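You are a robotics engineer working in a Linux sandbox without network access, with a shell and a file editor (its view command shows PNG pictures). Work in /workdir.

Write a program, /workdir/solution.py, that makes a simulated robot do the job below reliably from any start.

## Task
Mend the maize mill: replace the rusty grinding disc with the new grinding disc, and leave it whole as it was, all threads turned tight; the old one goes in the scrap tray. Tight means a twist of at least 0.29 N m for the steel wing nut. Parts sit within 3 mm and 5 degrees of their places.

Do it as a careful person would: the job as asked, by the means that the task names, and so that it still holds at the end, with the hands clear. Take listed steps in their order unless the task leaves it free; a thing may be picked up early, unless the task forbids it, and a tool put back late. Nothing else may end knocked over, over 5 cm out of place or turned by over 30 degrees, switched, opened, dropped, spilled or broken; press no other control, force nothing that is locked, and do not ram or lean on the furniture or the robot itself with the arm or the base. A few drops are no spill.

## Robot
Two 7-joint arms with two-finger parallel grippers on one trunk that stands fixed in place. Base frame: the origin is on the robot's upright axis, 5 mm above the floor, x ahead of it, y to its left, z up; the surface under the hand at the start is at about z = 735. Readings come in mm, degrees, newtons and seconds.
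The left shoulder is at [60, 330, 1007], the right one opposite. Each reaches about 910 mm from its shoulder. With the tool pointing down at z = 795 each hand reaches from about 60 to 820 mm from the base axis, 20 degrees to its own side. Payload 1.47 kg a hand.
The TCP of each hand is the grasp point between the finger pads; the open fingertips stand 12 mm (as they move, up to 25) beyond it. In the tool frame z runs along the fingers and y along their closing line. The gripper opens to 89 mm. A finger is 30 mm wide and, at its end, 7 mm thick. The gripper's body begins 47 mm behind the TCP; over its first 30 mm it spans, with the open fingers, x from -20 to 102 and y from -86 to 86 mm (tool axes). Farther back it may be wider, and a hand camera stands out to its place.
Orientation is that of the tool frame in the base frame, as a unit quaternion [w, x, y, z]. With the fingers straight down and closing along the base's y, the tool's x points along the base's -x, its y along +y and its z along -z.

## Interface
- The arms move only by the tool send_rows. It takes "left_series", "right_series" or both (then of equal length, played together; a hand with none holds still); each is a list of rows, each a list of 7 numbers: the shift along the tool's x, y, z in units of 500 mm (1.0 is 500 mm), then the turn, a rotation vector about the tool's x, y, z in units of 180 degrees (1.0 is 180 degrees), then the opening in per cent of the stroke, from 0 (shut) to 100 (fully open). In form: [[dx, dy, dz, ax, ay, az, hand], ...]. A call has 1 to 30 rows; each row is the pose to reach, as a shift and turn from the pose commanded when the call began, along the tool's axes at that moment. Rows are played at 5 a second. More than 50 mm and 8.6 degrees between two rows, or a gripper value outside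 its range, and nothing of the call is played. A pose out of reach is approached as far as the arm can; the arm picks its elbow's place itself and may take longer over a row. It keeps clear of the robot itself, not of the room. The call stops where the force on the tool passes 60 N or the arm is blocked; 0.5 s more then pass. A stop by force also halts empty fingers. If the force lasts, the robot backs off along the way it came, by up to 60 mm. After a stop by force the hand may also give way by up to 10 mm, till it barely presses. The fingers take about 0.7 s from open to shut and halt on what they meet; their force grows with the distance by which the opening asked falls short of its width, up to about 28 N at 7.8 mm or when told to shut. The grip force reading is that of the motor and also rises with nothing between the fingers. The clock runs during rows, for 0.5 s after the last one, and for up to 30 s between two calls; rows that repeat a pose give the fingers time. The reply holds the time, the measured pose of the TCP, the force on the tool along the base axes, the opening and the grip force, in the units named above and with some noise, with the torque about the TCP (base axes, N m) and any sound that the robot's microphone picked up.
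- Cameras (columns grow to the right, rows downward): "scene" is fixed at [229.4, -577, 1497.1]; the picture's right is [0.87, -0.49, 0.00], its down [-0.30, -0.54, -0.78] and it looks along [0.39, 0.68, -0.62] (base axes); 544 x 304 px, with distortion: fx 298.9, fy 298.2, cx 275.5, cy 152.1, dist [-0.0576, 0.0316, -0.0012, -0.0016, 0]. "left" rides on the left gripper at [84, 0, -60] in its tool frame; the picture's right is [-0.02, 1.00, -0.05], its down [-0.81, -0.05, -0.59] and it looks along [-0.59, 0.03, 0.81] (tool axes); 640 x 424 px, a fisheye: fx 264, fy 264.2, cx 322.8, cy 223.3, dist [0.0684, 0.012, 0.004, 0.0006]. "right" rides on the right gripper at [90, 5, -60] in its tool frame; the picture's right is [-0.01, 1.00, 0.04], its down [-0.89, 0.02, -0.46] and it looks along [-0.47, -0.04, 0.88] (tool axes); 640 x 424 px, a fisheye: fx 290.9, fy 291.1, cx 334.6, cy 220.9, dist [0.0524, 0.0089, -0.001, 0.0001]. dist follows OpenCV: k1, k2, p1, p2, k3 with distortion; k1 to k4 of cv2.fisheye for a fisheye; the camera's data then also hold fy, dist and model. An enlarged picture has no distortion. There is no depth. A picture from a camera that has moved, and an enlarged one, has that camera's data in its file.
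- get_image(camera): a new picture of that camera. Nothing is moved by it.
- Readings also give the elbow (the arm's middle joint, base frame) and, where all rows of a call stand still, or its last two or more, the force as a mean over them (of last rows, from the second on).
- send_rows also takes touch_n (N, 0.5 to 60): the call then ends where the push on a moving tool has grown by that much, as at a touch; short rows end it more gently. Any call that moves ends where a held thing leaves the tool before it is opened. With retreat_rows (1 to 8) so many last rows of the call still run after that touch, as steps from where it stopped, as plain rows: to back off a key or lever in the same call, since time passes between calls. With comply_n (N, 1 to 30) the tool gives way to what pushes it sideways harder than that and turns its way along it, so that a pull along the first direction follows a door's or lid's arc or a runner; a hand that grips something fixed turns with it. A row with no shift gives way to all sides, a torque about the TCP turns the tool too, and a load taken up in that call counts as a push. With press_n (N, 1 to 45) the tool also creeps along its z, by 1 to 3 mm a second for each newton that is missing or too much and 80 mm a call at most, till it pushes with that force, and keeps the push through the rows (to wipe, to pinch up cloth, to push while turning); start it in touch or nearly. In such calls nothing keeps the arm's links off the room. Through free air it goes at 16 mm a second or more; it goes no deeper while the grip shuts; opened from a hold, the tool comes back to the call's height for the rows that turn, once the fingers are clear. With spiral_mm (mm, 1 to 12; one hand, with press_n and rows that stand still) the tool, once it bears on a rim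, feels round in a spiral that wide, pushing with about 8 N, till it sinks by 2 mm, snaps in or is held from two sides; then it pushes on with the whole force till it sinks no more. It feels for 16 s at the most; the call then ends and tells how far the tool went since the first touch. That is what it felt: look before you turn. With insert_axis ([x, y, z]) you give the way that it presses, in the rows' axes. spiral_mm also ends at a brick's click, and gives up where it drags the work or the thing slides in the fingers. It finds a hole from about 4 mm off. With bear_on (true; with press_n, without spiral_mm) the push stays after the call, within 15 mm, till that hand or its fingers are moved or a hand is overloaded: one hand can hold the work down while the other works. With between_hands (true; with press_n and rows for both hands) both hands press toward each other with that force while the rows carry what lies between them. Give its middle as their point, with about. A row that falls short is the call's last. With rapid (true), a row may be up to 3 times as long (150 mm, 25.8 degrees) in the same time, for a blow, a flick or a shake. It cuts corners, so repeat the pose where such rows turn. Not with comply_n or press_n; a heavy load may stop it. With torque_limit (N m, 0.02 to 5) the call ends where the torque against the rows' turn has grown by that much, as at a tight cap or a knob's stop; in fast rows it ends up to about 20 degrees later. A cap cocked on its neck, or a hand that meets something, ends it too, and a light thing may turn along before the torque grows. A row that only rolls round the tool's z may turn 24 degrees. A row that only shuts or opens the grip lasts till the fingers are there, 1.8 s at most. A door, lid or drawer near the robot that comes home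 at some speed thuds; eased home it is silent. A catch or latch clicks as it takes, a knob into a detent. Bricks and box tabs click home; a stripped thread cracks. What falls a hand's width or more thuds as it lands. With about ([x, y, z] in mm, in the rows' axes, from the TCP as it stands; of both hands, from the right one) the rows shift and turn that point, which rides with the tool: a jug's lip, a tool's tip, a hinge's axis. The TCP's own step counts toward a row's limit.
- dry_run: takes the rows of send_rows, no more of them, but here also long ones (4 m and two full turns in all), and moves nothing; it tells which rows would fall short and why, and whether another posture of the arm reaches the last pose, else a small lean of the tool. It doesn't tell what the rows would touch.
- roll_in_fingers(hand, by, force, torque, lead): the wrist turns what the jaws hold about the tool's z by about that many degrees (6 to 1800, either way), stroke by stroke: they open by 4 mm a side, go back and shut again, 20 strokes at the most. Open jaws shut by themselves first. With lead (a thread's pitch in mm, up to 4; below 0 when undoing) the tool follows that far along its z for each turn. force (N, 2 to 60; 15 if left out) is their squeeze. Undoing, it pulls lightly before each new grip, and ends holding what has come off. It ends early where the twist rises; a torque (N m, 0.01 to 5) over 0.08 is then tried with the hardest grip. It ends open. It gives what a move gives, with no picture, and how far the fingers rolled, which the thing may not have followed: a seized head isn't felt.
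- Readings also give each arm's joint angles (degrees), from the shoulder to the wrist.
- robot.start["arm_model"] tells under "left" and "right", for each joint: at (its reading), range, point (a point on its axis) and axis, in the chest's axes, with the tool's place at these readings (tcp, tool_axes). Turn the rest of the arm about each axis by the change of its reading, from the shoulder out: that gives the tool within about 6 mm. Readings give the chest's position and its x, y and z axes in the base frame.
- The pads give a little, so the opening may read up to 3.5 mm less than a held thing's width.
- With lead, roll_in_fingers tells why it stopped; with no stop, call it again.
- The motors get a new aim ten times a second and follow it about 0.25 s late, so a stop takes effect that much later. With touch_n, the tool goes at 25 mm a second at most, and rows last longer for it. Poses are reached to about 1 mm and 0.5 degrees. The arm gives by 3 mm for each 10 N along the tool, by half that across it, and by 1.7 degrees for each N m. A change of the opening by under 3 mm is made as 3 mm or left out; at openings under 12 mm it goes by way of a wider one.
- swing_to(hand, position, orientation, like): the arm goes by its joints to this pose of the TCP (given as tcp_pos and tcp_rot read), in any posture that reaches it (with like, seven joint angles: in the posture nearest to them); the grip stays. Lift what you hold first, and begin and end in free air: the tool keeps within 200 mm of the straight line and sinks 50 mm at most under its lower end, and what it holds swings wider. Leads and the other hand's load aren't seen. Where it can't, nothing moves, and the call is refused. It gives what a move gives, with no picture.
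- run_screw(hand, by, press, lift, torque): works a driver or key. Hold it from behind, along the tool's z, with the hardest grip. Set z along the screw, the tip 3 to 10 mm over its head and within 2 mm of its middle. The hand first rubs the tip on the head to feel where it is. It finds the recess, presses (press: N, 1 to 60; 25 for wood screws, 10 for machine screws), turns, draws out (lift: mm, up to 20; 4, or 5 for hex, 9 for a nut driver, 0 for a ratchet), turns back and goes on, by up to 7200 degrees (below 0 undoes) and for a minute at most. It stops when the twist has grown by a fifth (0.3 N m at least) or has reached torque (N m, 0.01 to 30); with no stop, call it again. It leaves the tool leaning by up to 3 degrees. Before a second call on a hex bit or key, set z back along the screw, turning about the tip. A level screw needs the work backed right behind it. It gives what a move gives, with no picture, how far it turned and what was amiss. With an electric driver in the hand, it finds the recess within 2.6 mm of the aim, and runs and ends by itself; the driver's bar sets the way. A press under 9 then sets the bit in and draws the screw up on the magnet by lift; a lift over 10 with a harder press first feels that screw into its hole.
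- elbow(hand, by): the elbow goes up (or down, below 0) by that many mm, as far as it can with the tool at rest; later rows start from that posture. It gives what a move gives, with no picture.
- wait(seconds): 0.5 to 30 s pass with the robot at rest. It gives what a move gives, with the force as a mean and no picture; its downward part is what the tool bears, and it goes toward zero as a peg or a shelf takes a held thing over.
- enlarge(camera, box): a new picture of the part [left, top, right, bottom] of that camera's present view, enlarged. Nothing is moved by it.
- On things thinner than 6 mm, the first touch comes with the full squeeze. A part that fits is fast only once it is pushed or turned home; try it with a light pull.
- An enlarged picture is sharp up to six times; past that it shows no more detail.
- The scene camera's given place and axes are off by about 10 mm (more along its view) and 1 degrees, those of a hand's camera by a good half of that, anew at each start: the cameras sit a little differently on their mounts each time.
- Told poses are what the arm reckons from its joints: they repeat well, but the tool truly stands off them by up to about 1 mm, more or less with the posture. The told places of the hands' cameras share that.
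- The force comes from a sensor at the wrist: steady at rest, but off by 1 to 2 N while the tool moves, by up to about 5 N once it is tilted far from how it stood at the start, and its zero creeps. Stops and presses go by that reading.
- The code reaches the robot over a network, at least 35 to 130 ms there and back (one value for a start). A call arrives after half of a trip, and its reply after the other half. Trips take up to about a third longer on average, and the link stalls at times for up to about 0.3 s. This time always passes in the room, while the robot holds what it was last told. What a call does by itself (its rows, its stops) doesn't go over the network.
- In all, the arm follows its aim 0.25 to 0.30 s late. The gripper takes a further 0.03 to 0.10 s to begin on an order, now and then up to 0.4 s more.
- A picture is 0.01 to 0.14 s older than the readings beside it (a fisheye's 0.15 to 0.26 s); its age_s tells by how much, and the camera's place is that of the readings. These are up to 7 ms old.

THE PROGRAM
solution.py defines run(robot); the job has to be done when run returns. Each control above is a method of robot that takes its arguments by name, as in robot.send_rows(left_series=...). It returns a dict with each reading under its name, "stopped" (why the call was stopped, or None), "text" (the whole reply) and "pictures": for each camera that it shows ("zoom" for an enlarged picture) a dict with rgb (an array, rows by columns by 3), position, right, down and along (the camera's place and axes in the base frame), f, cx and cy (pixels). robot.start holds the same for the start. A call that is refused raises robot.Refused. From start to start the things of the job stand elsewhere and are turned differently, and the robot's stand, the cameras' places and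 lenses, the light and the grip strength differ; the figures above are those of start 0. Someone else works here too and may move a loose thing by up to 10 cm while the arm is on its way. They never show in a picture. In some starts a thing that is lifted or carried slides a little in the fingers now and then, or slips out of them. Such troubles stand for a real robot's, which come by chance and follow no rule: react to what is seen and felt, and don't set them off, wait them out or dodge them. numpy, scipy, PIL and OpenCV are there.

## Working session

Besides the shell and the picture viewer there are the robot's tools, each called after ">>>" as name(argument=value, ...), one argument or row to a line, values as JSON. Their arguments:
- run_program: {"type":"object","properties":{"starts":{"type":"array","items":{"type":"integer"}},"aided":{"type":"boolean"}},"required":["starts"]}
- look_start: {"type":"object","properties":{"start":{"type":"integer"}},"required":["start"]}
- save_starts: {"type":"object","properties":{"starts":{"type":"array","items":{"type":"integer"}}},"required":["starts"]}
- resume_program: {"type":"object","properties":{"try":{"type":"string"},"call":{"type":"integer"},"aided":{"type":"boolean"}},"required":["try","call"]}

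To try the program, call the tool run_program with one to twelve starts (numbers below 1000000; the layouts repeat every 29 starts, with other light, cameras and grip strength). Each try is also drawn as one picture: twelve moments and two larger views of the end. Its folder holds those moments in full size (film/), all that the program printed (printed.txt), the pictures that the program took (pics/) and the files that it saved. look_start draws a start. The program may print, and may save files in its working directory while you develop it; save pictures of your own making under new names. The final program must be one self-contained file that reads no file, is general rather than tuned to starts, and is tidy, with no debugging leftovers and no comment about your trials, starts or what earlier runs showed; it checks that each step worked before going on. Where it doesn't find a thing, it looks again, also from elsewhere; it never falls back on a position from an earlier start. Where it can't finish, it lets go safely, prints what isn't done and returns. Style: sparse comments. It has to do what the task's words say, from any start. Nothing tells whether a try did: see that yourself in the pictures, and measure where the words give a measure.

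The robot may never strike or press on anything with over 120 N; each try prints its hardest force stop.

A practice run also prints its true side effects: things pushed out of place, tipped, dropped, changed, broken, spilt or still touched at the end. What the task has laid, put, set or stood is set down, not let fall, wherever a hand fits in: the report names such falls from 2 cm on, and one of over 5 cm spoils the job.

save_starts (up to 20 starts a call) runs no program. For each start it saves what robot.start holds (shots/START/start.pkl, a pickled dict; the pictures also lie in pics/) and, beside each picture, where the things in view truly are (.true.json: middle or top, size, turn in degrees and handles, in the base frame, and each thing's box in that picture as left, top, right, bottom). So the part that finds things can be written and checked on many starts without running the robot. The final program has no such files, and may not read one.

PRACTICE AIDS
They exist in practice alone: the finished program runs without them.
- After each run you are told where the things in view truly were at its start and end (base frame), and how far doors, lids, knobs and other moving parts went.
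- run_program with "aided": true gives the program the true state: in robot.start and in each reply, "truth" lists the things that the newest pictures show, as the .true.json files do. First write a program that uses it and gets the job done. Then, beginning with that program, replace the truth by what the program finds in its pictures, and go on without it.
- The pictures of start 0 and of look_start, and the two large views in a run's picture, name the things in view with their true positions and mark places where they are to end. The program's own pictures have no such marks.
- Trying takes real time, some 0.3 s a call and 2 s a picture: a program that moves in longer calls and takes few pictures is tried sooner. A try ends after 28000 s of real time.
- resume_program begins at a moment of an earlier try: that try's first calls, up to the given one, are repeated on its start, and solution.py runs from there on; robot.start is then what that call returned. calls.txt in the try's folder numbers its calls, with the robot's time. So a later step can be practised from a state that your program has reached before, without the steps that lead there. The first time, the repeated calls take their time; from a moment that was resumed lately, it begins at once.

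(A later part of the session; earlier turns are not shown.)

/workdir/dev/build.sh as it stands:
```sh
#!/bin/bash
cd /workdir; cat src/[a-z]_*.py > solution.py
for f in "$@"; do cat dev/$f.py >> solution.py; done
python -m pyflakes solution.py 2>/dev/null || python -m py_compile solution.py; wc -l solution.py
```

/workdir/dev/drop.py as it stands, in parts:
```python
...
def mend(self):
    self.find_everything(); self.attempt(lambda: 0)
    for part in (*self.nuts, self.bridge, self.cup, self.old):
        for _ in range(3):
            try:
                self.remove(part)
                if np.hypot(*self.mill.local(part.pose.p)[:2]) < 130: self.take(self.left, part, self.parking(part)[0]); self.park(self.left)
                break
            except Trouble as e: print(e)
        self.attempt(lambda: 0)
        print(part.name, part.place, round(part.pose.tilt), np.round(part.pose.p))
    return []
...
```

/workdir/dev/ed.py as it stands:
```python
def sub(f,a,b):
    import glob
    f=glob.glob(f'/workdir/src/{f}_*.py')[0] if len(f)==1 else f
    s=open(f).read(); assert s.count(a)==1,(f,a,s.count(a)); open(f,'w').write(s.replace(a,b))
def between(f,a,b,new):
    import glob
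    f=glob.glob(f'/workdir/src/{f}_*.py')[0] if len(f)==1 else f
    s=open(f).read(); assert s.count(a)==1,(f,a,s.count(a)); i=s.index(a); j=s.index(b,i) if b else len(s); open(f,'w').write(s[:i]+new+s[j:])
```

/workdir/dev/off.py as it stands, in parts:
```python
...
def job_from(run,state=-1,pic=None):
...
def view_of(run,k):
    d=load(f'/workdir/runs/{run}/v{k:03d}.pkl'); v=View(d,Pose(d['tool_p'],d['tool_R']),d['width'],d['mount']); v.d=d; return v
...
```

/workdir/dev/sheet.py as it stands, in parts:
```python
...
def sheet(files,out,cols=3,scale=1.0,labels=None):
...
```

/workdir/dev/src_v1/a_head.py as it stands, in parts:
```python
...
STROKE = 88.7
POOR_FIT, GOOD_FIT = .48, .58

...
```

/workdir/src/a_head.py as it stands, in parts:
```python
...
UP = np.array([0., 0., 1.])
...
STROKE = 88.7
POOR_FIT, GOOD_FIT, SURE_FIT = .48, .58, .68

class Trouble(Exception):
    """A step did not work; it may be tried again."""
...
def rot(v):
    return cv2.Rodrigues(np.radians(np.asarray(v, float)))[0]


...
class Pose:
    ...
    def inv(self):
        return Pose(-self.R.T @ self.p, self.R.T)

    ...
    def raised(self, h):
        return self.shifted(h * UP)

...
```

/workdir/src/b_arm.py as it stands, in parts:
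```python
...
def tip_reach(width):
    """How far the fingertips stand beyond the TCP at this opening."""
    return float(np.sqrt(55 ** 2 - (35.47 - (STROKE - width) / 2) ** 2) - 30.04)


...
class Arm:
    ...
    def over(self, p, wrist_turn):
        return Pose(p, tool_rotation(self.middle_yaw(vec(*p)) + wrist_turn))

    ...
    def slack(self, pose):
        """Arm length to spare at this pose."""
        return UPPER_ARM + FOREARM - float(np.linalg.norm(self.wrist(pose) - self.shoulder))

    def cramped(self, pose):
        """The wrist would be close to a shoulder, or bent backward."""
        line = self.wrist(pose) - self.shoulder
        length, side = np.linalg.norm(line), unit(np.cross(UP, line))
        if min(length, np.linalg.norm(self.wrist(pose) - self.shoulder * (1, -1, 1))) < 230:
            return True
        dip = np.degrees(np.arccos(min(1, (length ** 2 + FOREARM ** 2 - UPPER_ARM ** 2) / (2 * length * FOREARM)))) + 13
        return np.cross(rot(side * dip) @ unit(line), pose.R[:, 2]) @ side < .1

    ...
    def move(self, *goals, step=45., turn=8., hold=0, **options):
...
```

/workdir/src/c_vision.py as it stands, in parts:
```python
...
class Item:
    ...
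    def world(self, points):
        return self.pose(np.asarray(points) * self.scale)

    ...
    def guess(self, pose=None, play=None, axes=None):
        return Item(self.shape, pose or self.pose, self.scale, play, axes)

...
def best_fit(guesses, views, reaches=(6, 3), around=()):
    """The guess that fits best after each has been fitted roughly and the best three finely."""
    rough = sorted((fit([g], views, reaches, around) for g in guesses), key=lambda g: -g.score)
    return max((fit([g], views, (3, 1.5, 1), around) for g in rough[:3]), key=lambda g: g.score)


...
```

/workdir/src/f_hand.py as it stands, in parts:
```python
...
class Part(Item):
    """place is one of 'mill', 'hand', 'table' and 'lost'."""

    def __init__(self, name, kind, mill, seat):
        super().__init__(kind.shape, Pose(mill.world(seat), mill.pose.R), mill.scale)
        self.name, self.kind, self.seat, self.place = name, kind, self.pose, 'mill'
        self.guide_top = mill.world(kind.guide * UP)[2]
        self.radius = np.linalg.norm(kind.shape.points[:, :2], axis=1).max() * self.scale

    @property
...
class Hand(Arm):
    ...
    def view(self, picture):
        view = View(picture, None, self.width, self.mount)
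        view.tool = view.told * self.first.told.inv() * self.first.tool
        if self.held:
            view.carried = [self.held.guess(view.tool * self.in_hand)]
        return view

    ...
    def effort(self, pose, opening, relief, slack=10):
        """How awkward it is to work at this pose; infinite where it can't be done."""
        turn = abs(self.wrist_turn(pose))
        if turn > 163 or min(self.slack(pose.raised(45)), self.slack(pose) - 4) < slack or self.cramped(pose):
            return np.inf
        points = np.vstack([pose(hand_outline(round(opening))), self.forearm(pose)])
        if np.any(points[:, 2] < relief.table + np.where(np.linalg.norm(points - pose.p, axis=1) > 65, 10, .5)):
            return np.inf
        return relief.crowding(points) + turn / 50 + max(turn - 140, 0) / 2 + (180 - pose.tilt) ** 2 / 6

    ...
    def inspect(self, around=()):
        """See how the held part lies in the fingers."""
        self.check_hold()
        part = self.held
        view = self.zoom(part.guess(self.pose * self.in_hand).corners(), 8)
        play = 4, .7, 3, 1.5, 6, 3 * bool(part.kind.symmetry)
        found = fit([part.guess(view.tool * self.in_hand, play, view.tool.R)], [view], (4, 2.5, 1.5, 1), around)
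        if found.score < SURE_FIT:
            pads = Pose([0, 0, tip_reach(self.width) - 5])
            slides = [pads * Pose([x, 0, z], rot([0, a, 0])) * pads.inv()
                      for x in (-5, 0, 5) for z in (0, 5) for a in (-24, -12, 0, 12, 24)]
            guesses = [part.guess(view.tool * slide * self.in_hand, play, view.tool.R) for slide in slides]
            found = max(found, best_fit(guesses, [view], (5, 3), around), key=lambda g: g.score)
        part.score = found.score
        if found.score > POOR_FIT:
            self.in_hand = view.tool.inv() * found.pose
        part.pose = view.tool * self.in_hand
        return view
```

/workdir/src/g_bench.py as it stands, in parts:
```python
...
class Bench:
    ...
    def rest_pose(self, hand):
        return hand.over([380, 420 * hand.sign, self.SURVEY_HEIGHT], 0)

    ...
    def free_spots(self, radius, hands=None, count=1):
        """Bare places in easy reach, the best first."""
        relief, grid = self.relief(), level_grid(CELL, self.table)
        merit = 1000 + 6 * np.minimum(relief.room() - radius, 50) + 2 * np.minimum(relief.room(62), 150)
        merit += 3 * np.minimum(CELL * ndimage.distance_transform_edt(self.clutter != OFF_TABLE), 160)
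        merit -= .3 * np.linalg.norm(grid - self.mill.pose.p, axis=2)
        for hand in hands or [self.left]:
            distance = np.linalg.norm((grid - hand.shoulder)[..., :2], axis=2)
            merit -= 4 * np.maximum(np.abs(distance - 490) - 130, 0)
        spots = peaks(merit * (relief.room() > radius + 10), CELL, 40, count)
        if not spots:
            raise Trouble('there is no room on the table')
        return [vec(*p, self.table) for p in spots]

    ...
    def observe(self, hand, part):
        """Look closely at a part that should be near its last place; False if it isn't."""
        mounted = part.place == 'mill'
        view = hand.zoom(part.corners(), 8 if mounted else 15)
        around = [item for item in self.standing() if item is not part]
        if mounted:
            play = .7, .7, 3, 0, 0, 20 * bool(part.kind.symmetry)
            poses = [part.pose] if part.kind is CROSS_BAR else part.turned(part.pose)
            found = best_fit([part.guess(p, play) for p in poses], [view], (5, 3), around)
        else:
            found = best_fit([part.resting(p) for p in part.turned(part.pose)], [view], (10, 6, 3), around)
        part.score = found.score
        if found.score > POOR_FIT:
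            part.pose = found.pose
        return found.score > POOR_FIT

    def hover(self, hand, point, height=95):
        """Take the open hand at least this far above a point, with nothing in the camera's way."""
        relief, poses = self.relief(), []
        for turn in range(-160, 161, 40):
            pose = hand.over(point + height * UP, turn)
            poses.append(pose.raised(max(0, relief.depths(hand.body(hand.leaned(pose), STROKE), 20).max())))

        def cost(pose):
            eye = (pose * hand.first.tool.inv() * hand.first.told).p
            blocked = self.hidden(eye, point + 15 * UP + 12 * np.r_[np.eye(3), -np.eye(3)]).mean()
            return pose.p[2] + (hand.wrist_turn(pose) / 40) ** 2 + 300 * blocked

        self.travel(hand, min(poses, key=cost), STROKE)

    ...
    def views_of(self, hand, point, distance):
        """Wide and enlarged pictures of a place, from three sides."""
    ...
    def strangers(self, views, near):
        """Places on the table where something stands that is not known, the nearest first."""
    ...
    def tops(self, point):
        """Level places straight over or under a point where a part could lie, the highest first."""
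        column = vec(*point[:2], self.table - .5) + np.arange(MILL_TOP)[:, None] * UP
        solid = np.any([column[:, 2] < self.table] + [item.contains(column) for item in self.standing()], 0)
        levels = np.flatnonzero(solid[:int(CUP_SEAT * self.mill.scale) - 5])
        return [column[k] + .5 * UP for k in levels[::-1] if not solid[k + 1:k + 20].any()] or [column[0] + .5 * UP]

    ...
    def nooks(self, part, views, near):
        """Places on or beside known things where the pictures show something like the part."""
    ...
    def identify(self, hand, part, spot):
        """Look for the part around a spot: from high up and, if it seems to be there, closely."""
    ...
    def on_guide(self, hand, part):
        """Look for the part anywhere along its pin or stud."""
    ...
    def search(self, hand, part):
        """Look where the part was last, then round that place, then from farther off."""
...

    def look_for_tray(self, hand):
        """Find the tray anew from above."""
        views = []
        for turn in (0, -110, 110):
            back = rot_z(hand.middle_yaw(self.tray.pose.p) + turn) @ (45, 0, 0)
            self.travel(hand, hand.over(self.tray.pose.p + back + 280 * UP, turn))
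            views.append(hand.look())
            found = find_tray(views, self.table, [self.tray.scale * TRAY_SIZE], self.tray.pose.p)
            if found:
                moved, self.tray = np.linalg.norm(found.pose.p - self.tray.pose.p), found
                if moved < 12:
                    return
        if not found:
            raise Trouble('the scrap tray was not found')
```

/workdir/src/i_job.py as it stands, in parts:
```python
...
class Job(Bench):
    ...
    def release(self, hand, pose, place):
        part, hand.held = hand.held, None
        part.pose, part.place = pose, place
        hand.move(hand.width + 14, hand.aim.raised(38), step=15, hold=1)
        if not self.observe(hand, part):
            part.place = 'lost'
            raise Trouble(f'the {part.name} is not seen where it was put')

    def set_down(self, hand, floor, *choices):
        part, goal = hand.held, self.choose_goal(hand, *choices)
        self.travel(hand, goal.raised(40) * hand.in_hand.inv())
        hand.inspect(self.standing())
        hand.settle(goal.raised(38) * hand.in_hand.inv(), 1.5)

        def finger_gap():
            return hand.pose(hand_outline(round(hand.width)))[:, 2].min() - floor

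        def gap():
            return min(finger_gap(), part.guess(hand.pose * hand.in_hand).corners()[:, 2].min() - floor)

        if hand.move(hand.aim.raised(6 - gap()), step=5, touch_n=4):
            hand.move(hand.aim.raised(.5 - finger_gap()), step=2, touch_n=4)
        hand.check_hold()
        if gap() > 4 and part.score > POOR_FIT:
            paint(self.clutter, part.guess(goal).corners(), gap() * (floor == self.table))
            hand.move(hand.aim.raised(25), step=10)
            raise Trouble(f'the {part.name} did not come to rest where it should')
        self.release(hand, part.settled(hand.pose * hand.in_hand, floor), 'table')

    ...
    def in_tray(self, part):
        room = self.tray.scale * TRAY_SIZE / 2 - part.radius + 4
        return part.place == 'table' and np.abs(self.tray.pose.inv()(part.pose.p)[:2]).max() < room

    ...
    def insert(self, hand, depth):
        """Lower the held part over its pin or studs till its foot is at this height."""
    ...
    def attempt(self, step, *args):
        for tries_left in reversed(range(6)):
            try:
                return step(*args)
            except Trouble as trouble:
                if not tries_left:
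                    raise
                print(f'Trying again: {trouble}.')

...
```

View /workdir/dev/s.jpg

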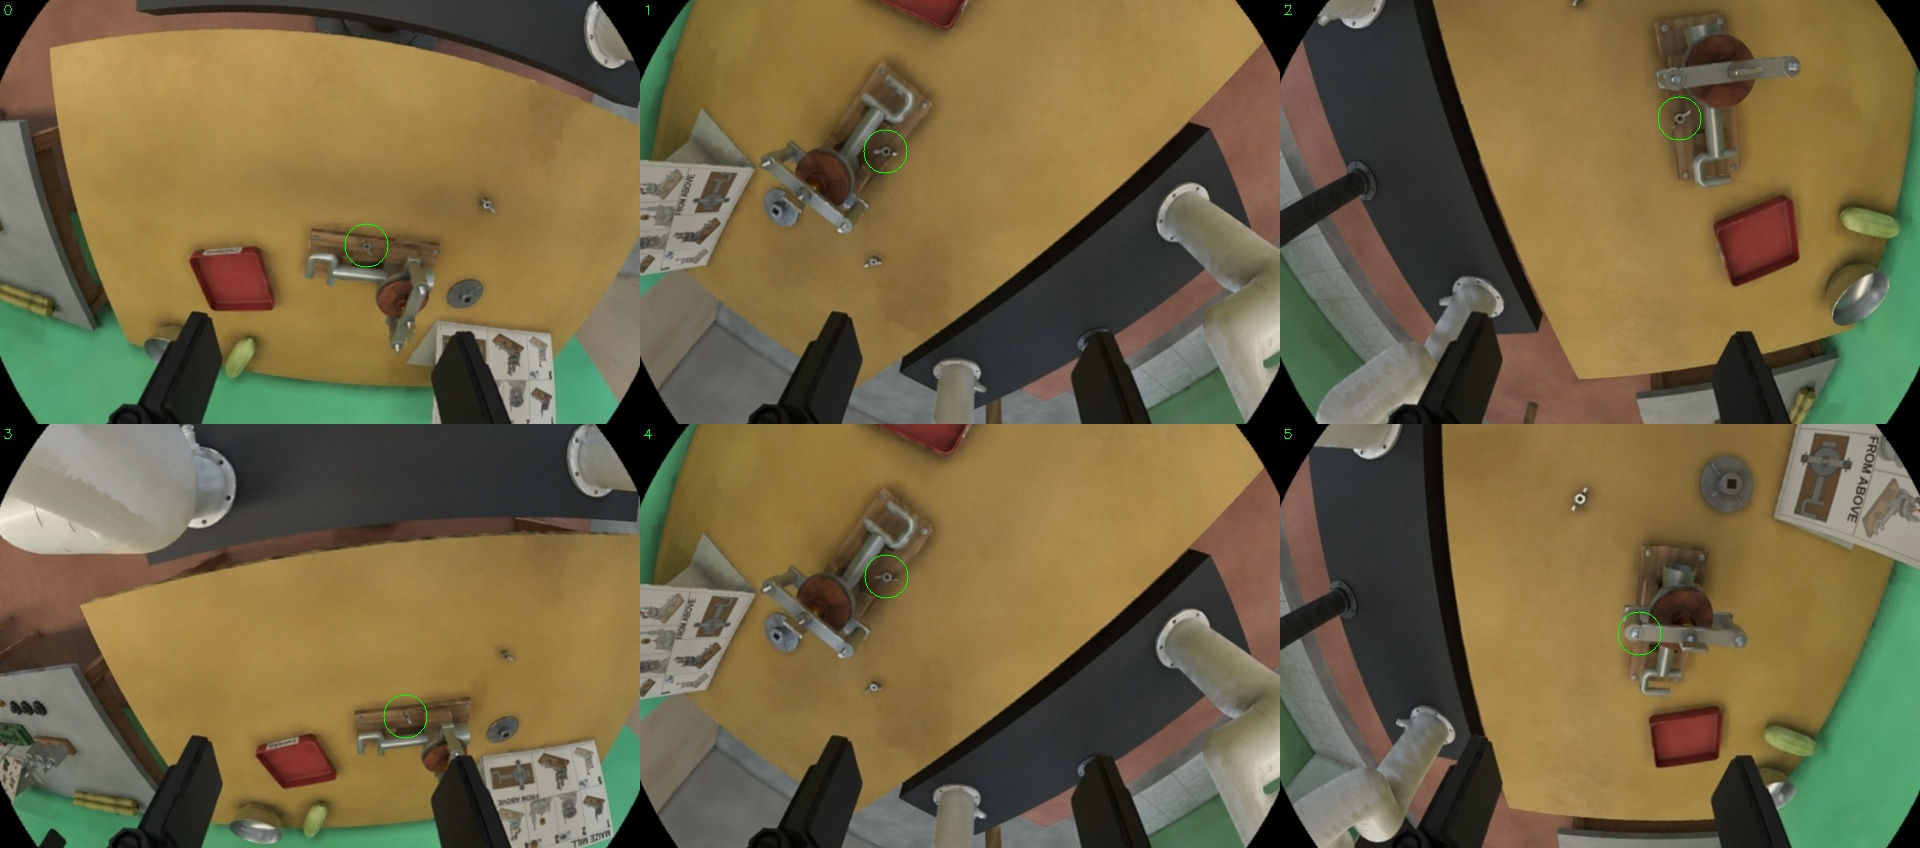

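```bash
cd /workdir; dev/F 024_start327 200 1010 90 | grep -v "> travel" | cut -c1-150; cd dev;  python - <<'E'
from off import *
run='024_start327'
ims=[]
for k in (23,24,25,62,63,64,65,66,67,68,69,70):
    v=view_of(run,k); ims.append(v.rgb[...,::-1])
sheet(ims,'s.jpg',6,.5)
E
```

```text
 202.8 105 = held near wing nut score 0.81 in_hand [-1.11 -0.15 30.84] axis [-0.29 0.56] yaw 85.8 [567.2 107.6 932.5] y-19.4 t0.2 
 206.7 106 TROUBLE the near wing nut has shifted in the fingers
 210.1 109 = held near wing nut score 0.33 in_hand [-1.11 -0.15 30.84] axis [-0.29 0.56] yaw 85.8 [436.8 7.2 782. ] y-120.0 t0.2 
 216.6 113 = seen False near wing nut score 0.03
 216.6 113 TROUBLE the near wing nut is not seen where it was put
 220.5 116 = seen False near wing nut score 0.05
 253.8 134 = seen True near wing nut score 0.73 [475.9 51. 747.7] y15.3 t102.4 
 253.8 134 > stand_up left near wing nut
 253.8 134 = grip ((105.34521291885883),0,np.float64(61.55700191940466),array([ 0.,0.,38.]))
 264.5 138 = seen True near wing nut score 0.75 [476.1 50.8 747.9] y15.5 t102.3 
 271.6 142 = held near wing nut score 0.70 in_hand [12.35 -0.4 16.03] axis [-55.92 2.13] yaw -89.9 [475.4 51. 785.6] y15.2 t102.5 
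 276.8 145 = held near wing nut score 0.82 in_hand [12.29 -0.37 16.08] axis [-55.9 2.11] yaw -89.9 [ 451.1 -134.2 792.6] y129.0 t102.4 
 283.4 150 = seen True near wing nut score 0.75 [ 452.4 -132.9 747.6] y129.7 t102.1 
 283.4 150 = grip ((219.69221949839874),42,np.float64(61.55700191940466),array([ 0.,0.,38.]))
 289.1 154 = seen True near wing nut score 0.75 [ 452. -133.3 746.9] y129.7 t102.2 
 298.1 160 = held near wing nut score 0.74 in_hand [ 0.51 -0.35 26.44] axis [-49.84 1.97] yaw -96.5 [ 452.6 -133.1 785.2] y129.6 t102.1 
 302.3 163 = held near wing nut score 0.82 in_hand [ 1.12 -0.26 25.89] axis [-49.86 2.69] yaw -97.0 [ 447.5 -136.9 791. ] y138.9 t24.6 
 308.7 168 = seen True near wing nut score 0.75 [ 447.4 -136.5 737.8] y143.7 t0.0 
 314.5 171 = seen True far wing nut score 0.74 [709.3 94.6 908.2] y-95.9 t0.0 
 332.6 181 = seen True far wing nut score 0.72 [709.3 94.5 908.6] y-36.3 t0.0 
 510.1 249 = held far wing nut score 0.78 in_hand [-0.14 0.06 30.17] axis [-1.3 -0.03] yaw 89.8 [709.9 93.7 935.7] y-79.8 t3.4 
 515.5 252 = held far wing nut score 0.81 in_hand [-0.23 0. 30.29] axis [-1.25 -0.05] yaw 89.6 [435.1 7.9 783.1] y-119.7 t0.2 
 522.4 257 = seen True far wing nut score 0.76 [436.7 7.3 737.4] y-120.7 t0.0 
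 522.4 257 = grip ((174.02571515314696),0,np.float64(23.968146897610733),array([ 0.,0.,38.]))
 528.0 260 = seen True bridge score 0.88 [638.3 101.8 884.4] y-6.0 t0.0 
 535.4 265 = held bridge score 0.89 in_hand [-0.48 -0.11 67.6 ] axis [0.27 0.13] yaw 0.0 [638.4 101.4 934.3] y-6.0 t0.2 
 540.2 268 = held bridge score 0.84 in_hand [-0.68 -0.02 67.87] axis [0.45 0.08] yaw 0.0 [433.2 196.7 781.2] y-30.0 t0.2 
 546.1 272 = seen True bridge score 0.85 [432.7 197.3 736.6] y-30.0 t0.0 
 546.1 272 = grip (np.int64(180),0,(43.02433523735027),array([ 0.,0.,38.]))
 551.2 275 = seen True brass cup score 0.84 [638.1 102.1 878.5] y-6.0 t0.0 
 556.3 279 = held brass cup score 0.82 in_hand [-1.25 -0.03 29.28] axis [ 0.24 -0.08] yaw 5.7 [637.3 101. 897.1] y-6.0 t0.5 
 561.2 281 . send l 7 [421.9,82.9,813.4] w 0.0 q [31,8,2,134,-1,36,10] / stopped in row 7 (left hand): the held thing left the tool; the commanded pos
 561.2 281 TROUBLE the brass cup slipped out of the fingers
 565.1 284 = seen False brass cup score 0.00
 596.0 302 = seen True brass cup score 0.80 [457. 159.2 756.2] y0.0 t180.0 
 596.0 302 > stand_up left brass cup
 596.0 302 = grip ((90.0),28,np.float64(32.02433523735027),array([ 0.,0.,38.]))
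 602.1 305 = seen True brass cup score 0.77 [456.7 159.5 756.2] y0.0 t180.0 
 607.9 309 = held brass cup score 0.81 in_hand [-6.56 -0.1 10.55] axis [-27.26 0.09] yaw -90.0 [456.6 159.6 792.3] y-0.0 t179.6 
 612.9 312 = held brass cup score 0.81 in_hand [-6.59 -0.12 10.58] axis [-27.29 0.06] yaw -90.0 [576.2 503.1 800.9] y18.4 t179.7 
 618.7 316 = seen True brass cup score 0.80 [577.2 502.1 756.2] y18.4 t180.0 
 618.7 316 = grip ((288.36860267265),49,np.float64(43.02433523735027),array([ 0.,0.,38.]))
 630.5 321 = seen True brass cup score 0.83 [577.3 502.9 755.5] y18.4 t180.0 
 639.5 328 = held brass cup score 0.81 in_hand [-3.13 -0.02 13.43] axis [-43.49 -0.3 ] yaw 90.3 [577.5 503.4 794.1] y18.2 t179.5 
 643.7 331 = held brass cup score 0.82 in_hand [-2.94 0.03 13.24] axis [-44.1 -0.28] yaw 90.3 [573.2 513.3 803. ] y18.7 t101.0 
 650.2 336 = seen True brass cup score 0.81 [572. 516.8 750.2] y18.4 t90.0 
 650.2 336 > stand_up left brass cup
 650.2 336 = grip ((288.4312824843727),0,np.float64(43.02433523735027),array([ 0.,0.,38.]))
 654.6 339 = seen True brass cup score 0.82 [571.7 516.5 749.6] y18.4 t90.5 
 661.2 343 = held brass cup score 0.81 in_hand [ 8.79 -0.07 14.25] axis [-57.3 -0.02] yaw 90.0 [572.3 515.4 786.3] y18.4 t90.1 
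 668.0 346 = held brass cup score 0.80 in_hand [ 8.71 -0.18 14.34] axis [-57.3 -0.02] yaw 90.0 [559.8 571.5 794.5] y-153.0 t90.2 
 673.6 350 = seen True brass cup score 0.82 [561.1 571.1 749.6] y-152.7 t90.8 
 673.6 350 = grip ((117.29504884243559),49,np.float64(43.02433523735027),array([ 0.,0.,38.]))
 680.1 353 = seen True brass cup score 0.79 [561.2 570.8 750.1] y-152.8 t92.9 
 687.0 357 = held brass cup score 0.80 in_hand [-1.72 -0.25 24.44] axis [-40.18 0.31] yaw 89.8 [561. 570.1 787.5] y-152.9 t93.7 
 691.3 360 = held brass cup score 0.80 in_hand [-1.91 -0.24 24.65] axis [-40.05 0.33] yaw 89.8 [555.7 578.6 789.1] y-153.4 t12.1 
 697.5 365 = seen True brass cup score 0.81 [555.4 573.6 737.1] y-153.5 t0.0 
 697.5 365 = grip (np.int64(135),0,(53.59947272259034),array([ 0.,0.,38.]))
 704.0 368 = seen True rusty disc score 0.79 [637.8 102.2 855.1] y-5.9 t0.0 
 713.3 375 = held rusty disc score 0.84 in_hand [-0.39 -0. 35.77] axis [0.15 0.12] yaw -38.7 [637.3 101.9 896.8] y-6.1 t0.1 
 718.5 378 = held rusty disc score 0.84 in_hand [-0.39 -0.03 35.78] axis [0.15 0.07] yaw -38.6 [384.4 98.8 782. ] y0.3 t0.2 
 725.5 383 = seen True rusty disc score 0.83 [383.9 99.8 736.6] y0.1 t0.0 
 730.9 385 = grip (np.int64(240),0,(53.59947272259034),array([ 0.,0.,38.]))
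 738.5 388 = seen True rusty disc score 0.79 [384.3 100.1 736.4] y0.0 t0.0 
 745.6 393 = held rusty disc score 0.81 in_hand [-0.15 0.12 37. ] axis [ 0.76 -0.09] yaw 59.7 [384.2 99.2 773.7] y0.1 t0.4 
 756.2 399 = held rusty disc score 0.82 in_hand [-0.15 0.12 36.84] axis [ 1. -0.12] yaw 59.4 [ 746.7 -161.1 781.9] y-44.6 t0.3 
 763.3 404 = seen True rusty disc score 0.74 [ 747.2 -163.4 740.7] y-45.3 t0.0 
 772.0 409 = grip (np.int64(135),21,(53.59947272259034),array([ 0.,0.,38.]))
 781.3 413 = seen True new disc score 0.82 [805.2 91.3 736.5] y-0.2 t0.0 
 789.3 418 = held new disc score 0.84 in_hand [-15.2 -0.16 37.44] axis [21.09 0.41] yaw -46.3 [805.2 91.2 774.2] y-0.6 t0.5 
 793.9 421 = held new disc score 0.86 in_hand [-13.87 -0.05 36.57] axis [20.64 0.12] yaw -47.4 [639. 100.4 909.3] y-4.7 t1.0 
 797.4 425 = held new disc score 0.85 in_hand [-13.87 -0.13 36.57] axis [20.62 0.25] yaw -46.8 [638.1 101.6 893.3] y-6.5 t0.3 
 806.3 432 = seen True new disc score 0.84 [638.4 101.1 854.4] y-6.4 t0.0 
 806.3 432 = grip (np.int64(240),0,(43.02433523735027),array([ 0.,0.,38.]))
 814.4 435 = seen True brass cup score 0.84 [555.8 573.1 737.3] y-153.5 t0.0 
 822.2 441 = held brass cup score 0.85 in_hand [-1.35 -0.07 29.91] axis [ 0.4 -0.19] yaw -146.4 [555.5 572.1 774.8] y-153.5 t1.0 
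 828.2 442 . send l 30 [610.5,263.8,1016.6] w 0.0 q [16,15,-11,89,3,75,-75] / heard: thud / stopped in row 26 (left hand): the held thing left the too
 828.2 442 TROUBLE the brass cup slipped out of the fingers
 833.5 445 = seen False brass cup score 0.00
 861.1 460 = seen False brass cup score 0.00
 865.6 463 = seen False brass cup score 0.00
 871.1 466 = seen False brass cup score 0.35
```

View /workdir/dev/s.jpg

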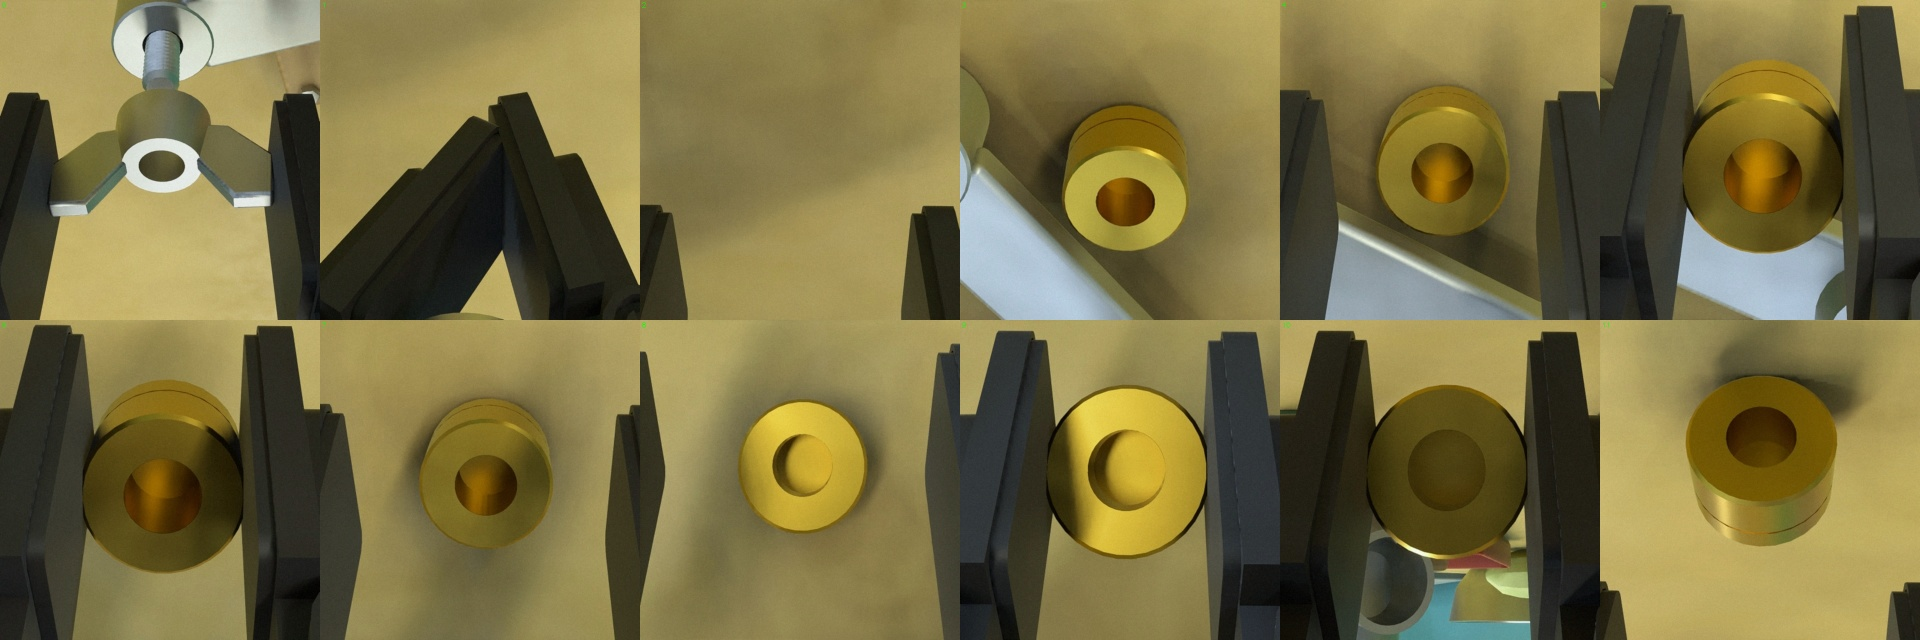

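```bash
cd /workdir; dev/F 024_start327 871 1150 40 | grep -v "> travel" | cut -c1-150; python - <<'E'
import sys; sys.path.insert(0,'dev')
from ed import *
sub('a','POOR_FIT, GOOD_FIT, SURE_FIT = .48, .58, .68','POOR_FIT, GOOD_FIT = .48, .58')
between('f','        if found.score < SURE_FIT:','        part.score = found.score','''        pads = Pose([0, 0, tip_reach(self.width) - 5])
        slides = [pads * Pose([x, 0, z], rot([0, a, 0])) * pads.inv()
                  for x in (-4, 0, 4) for z in (0, 4, 8) for a in (-24, -12, -5, 0, 5, 12, 24)]
        slid = best_fit([part.guess(view.tool * slide * self.in_hand, play, view.tool.R) for slide in slides],
                        [view], (5, 3), around)
        if slid.score > found.score + .025:
            found = slid
''')
sub('g','hand.over([380, 420 * hand.sign, self.SURVEY_HEIGHT], 0)','hand.over([330, 560 * hand.sign, self.SURVEY_HEIGHT], 0)')
sub('b','''    def cramped(self, pose):''','''    def trespasses(self, p):
        """The point is too near where the other arm rests."""
        return p[..., 1] * self.sign < -280

    def cramped(self, pose):''')
sub('f','''        if turn > 163 or min(self.slack(pose.raised(45)), self.slack(pose) - 4) < slack or self.cramped(pose):
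            return np.inf
''','''        too_far = min(self.slack(pose.raised(45)), self.slack(pose) - 4) < slack or self.trespasses(pose.p)
        if turn > 163 or too_far or self.cramped(pose):
            return np.inf
''')
sub('g','''            merit -= 4 * np.maximum(np.abs(distance - 490) - 130, 0)
''','''            merit -= 4 * np.maximum(np.abs(distance - 490) - 130, 0) + 1e4 * hand.trespasses(grid)
''')
E
grep -n "def search" -A16 src/g_bench.py
```

```text
 871.1 466 = seen False brass cup score 0.35
 882.4 472 = seen True brass cup score 0.75 [736.8 534.5 750.8] y38.4 t88.3 
 882.4 472 > stand_up left brass cup
 882.4 472 = grip ((128.37629197128044),49,np.float64(32.02433523735027),array([-42.17,53.25,59.05]))
 898.5 477 = seen True brass cup score 0.81 [736.6 535. 749.8] y38.5 t89.3 
 910.0 482 = held brass cup score 0.80 in_hand [-2.36 -0.16 24.18] axis [-40. 0.11] yaw -89.9 [694.3 587.7 808.9] y38.8 t93.5 
 921.2 486 = held brass cup score 0.83 in_hand [-2.73 -0.17 24.49] axis [-40.04 0.28] yaw -89.9 [573.6 513. 794.5] y-161.2 t88.2 
 927.0 490 = seen True brass cup score 0.76 [576.5 512.4 748.2] y-161.4 t90.5 
 927.0 490 TROUBLE the brass cup is out of reach
 927.0 490 > stand_up left brass cup
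 927.0 490 = grip ((108.58938488258948),0,np.float64(43.02433523735027),array([ 0.,0.,38.]))
 936.6 494 = seen True brass cup score 0.82 [576. 512.8 749.2] y-161.2 t89.7 
 944.6 499 = held brass cup score 0.83 in_hand [-9.11 -0.08 13.56] axis [57.29 -0.08] yaw 89.9 [575.8 512.6 787.1] y-161.2 t89.6 
 951.5 502 = held brass cup score 0.86 in_hand [-9.2 -0. 13.68] axis [57.29 -0.08] yaw 89.9 [560.5 567.9 795.5] y26.3 t90.7 
 958.1 507 = seen True brass cup score 0.81 [564.2 568.5 749.2] y26.2 t90.0 
 958.1 507 = grip ((116.15584411729496),49,np.float64(43.02433523735027),array([ 0.,0.,38.]))
 969.4 511 = seen True brass cup score 0.80 [563.8 568.4 750.1] y26.0 t92.9 
 978.7 518 = held brass cup score 0.80 in_hand [-1.49 -0.24 25.13] axis [-40.38 -0.03] yaw -89.5 [563.8 567.5 787. ] y26.2 t93.6 
 983.0 521 = held brass cup score 0.81 in_hand [-1.5 -0.18 25.14] axis [-40.28 0.07] yaw -89.5 [556.4 574.7 789.2] y26.4 t12.4 
 989.4 526 = seen True brass cup score 0.82 [557.1 569.7 736.5] y26.4 t0.0 
 989.4 526 = grip (np.int64(180),0,(43.02433523735027),array([ 0.,0.,38.]))
 994.7 529 = seen True brass cup score 0.81 [557.4 569.2 737.5] y26.4 t0.0 
1003.7 536 = held brass cup score 0.82 in_hand [-0.96 -0.05 29.6 ] axis [ 0.61 -0.34] yaw -26.2 [556.5 568.5 774.3] y26.4 t0.7 
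1010.9 539 = held brass cup score 0.80 in_hand [-1.05 -0.06 29.76] axis [ 0.32 -0.29] yaw -26.2 [638.9 102. 906.8] y-6.0 t0.4 
1012.2 541 = held brass cup score 0.80 in_hand [-0.89 -0.01 29.65] axis [ 0.16 -0.49] yaw -26.2 [638.9 101.9 893.5] y-6.0 t0.7 
1021.8 549 = seen True brass cup score 0.81 [638. 101.4 877.9] y-6.0 t0.0 
1021.8 549 = grip ((149.9663333194657),0,np.float64(23.968146897610733),array([ 0.,0.,38.]))
1026.5 552 = seen True bridge score 0.81 [436.1 204. 736.8] y-24.7 t0.0 
1034.2 557 = held bridge score 0.81 in_hand [ 0.7 -0.29 67.15] axis [-0.05 0.42] yaw 0.1 [436.6 203.5 774.7] y-24.8 t0.3 
1039.0 560 = held bridge score 0.75 in_hand [-1.48 -0.36 72.65] axis [3.58 0.52] yaw -0.4 [635.9 101.9 936.9] y-5.6 t3.4 
1040.2 562 = held bridge score 0.74 in_hand [-2.01 -0.29 72.21] axis [4.99 0.47] yaw -0.3 [638.5 100.8 929. ] y-6.2 t1.7 
1056.9 571 = seen True bridge score 0.89 [638.4 101.2 884. ] y-6.1 t0.0 
1056.9 571 = grip ((413.715523061186),0,np.float64(61.55700191940466),array([ 0.,0.,38.]))
1063.9 574 = seen True near wing nut score 0.67 [ 446.4 -137.4 738.2] y143.5 t0.0 
1071.5 579 = held near wing nut score 0.68 in_hand [-0.4 0.06 31.72] axis [-0.28 -0.48] yaw 90.7 [ 446.7 -137.3 775.8] y143.0 t0.6 
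1078.0 582 = held near wing nut score 0.80 in_hand [-0.24 0.07 31.58] axis [-0.56 -0.16] yaw 90.6 [567.3 108.8 942.8] y-95.9 t0.6 
1079.3 584 = held near wing nut score 0.79 in_hand [-0.18 0.06 31.49] axis [-0.08 0.02] yaw 91.1 [567.5 109. 928.3] y-96.4 t0.3 
1091.7 593 = seen True near wing nut score 0.81 [567. 109.2 914.6] y-95.4 t0.0 
1094.6 596 = seen True near wing nut score 0.81 [567. 109.2 914.5] y-95.4 t0.0 
265:    def search(self, hand, part):
266-        """Look where the part was last, then round that place, then from farther off."""
267-        part.place = 'lost'
268-        last = self.tops(part.world(part.kind.height / 2 * UP))[-1]
269-        if self.on_guide(hand, part) if np.hypot(*(last - part.seat.p)[:2]) < 50 else self.identify(hand, part, last):
270-            return
271-        views, tried = [], []
272-        for distance in (60, 200):
273-            wide, close = self.views_of(hand, last, distance)
274-            views += wide
275-            for places in (lambda: self.strangers(views, last), lambda: self.nooks(part, close, last)):
276-                for spot in places():
277-                    if all(np.linalg.norm(spot - other) > 8 for other in tried) and self.identify(hand, part, spot):
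278-                        return
279-                    tried.append(spot)
280-        raise Trouble(f'the {part.name} was not found')
281-
```

```bash
cd /workdir; python - <<'E'
import sys; sys.path.insert(0,'dev')
from ed import *
between('g','    def search(','    def look_for_tray(','''    def search(self, hand, part):
        """Look where the part was last, then round that place and on the mill's board, then from farther off."""
        part.place = 'lost'
        last = self.tops(part.world(part.kind.height / 2 * UP))[-1]
        if self.on_guide(hand, part) if np.hypot(*(last - part.seat.p)[:2]) < 50 else self.identify(hand, part, last):
            return
        board = sorted(self.base.world([(0, 18, 0), (0, -114, 0)]), key=lambda p: np.linalg.norm(p - last))
        views, tried = [], []
        for distance, middle in product((60, 200), [last, *board]):
            wide, close = self.views_of(hand, middle, distance)
            views += wide
            for places in (lambda: self.strangers(views, last), lambda: self.nooks(part, close, middle)):
                for spot in places():
                    if all(np.linalg.norm(spot - other) > 8 for other in tried) and self.identify(hand, part, spot):
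                        return
                    tried.append(spot)
        raise Trouble(f'the {part.name} was not found')

''')
sub('g','''        relief, poses = self.relief(), []
        for turn in range(-160''','''        if hand.trespasses(point):
            raise Trouble(f'the {hand.side} hand cannot go there')
        relief, poses = self.relief(), []
        for turn in range(-160''')
sub('i','''        if gap() > 4 and part.score > POOR_FIT:
''','''        if gap() > 4 + 6 * part.balks and part.score > POOR_FIT:
            part.balks += 1
''')
sub('i','''        part.pose, part.place = pose, place
        hand.move(hand.width + 14''','''        part.pose, part.place, part.balks = pose, place, 0
        hand.move(hand.width + 14''')
sub('f','''    """place is one of 'mill', 'hand', 'table' and 'lost'."""''','''    """place is one of 'mill', 'hand', 'table' and 'lost'; balks counts how often it has touched down too high."""''')
sub('f','''        self.name, self.kind, self.seat, self.place = name, kind, self.pose, 'mill'
''','''        self.name, self.kind, self.seat, self.place, self.balks = name, kind, self.pose, 'mill', 0
''')
sub('i','''        for _ in range(3):
            if part.fallen:
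''','''        for _ in range(3):
            if part.fallen and not (part is self.old and self.in_tray(part)):
''')
sub('i','reversed(range(6))','reversed(range(8))')
E
dev/build.sh log; awk 'length>120' src/*.py; cd dev; cat > t30.py <<'E'
from off import *
run='024_start326'; j=job_from(run,1,30); part=j.nuts[1]; part.place='lost'
import time
for mid in j.base.world([(0, 18, 0), (0, -114, 0)]):
    t=time.time(); print(mid,j.nooks(part,[view_of(run,k) for k in (30,32,34)],mid),time.time()-t)
E
OMP_NUM_THREADS=1 python t30.py; cat drop.py
```

```text
1890 solution.py
[574.76  49.6  731.39] [array([533.15, -31.9 , 746.27]), array([521.12,  27.61, 831.93]), array([537.17, -20.33, 743.9 ]), array([524.56, -40.05, 741.16])] 48.223007917404175
[576.18 -76.74 731.39] [array([533.15, -31.9 , 746.27]), array([ 547.34, -106.22,  789.78]), array([537.17, -20.33, 743.9 ]), array([557.57, -94.03, 785.42])] 48.360872745513916


# ---- development: let each part fall over the board when it is first parked
_park = Job.park
def park(self, hand):
    part = hand.held
    if getattr(part, 'tipped', False): return _park(self, hand)
    part.tipped = True
    k = int(self.mill.scale * 1e4) % 3
    at = {'near': [(-50, -55), (-62, 48), (-66, -45)], 'far': [(-58, 52), (-48, -56), (-70, 45)], 'bridge': [None] * 3,
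          'brass': [(-50, -49), (-68, -36), (-47, -52)], 'rusty': [(-85, -70), (-90, 70), (-80, -90)]}[part.name.split()[0]][k]
    if at is None: return _park(self, hand)
    log('DROP', part.name, at)
    g = hand.aim.shifted(self.mill.world([*at, 185]) - (hand.aim * hand.in_hand).p)
    self.travel(hand, g)
    hand.jaws(hand.width + 30); hand.move(hand.aim.shifted(unit(vec(*at, 0)) * 30), hold=2)
    hand.held = None; part.pose, part.place = hand.pose * hand.in_hand, 'lost'
    raise Trouble('dropped on purpose')
Job.park = park
def mend(self):
    self.find_everything(); self.attempt(lambda: 0)
    for part in (*self.nuts, self.bridge, self.cup, self.old):
        for _ in range(3):
            try:
                self.remove(part)
                if np.hypot(*self.mill.local(part.pose.p)[:2]) < 130: self.take(self.left, part, self.parking(part)[0]); self.park(self.left)
                break
            except Trouble as e: print(e)
        self.attempt(lambda: 0)
        print(part.name, part.place, round(part.pose.tilt), np.round(part.pose.p))
    return []
Job.mend = mend
```

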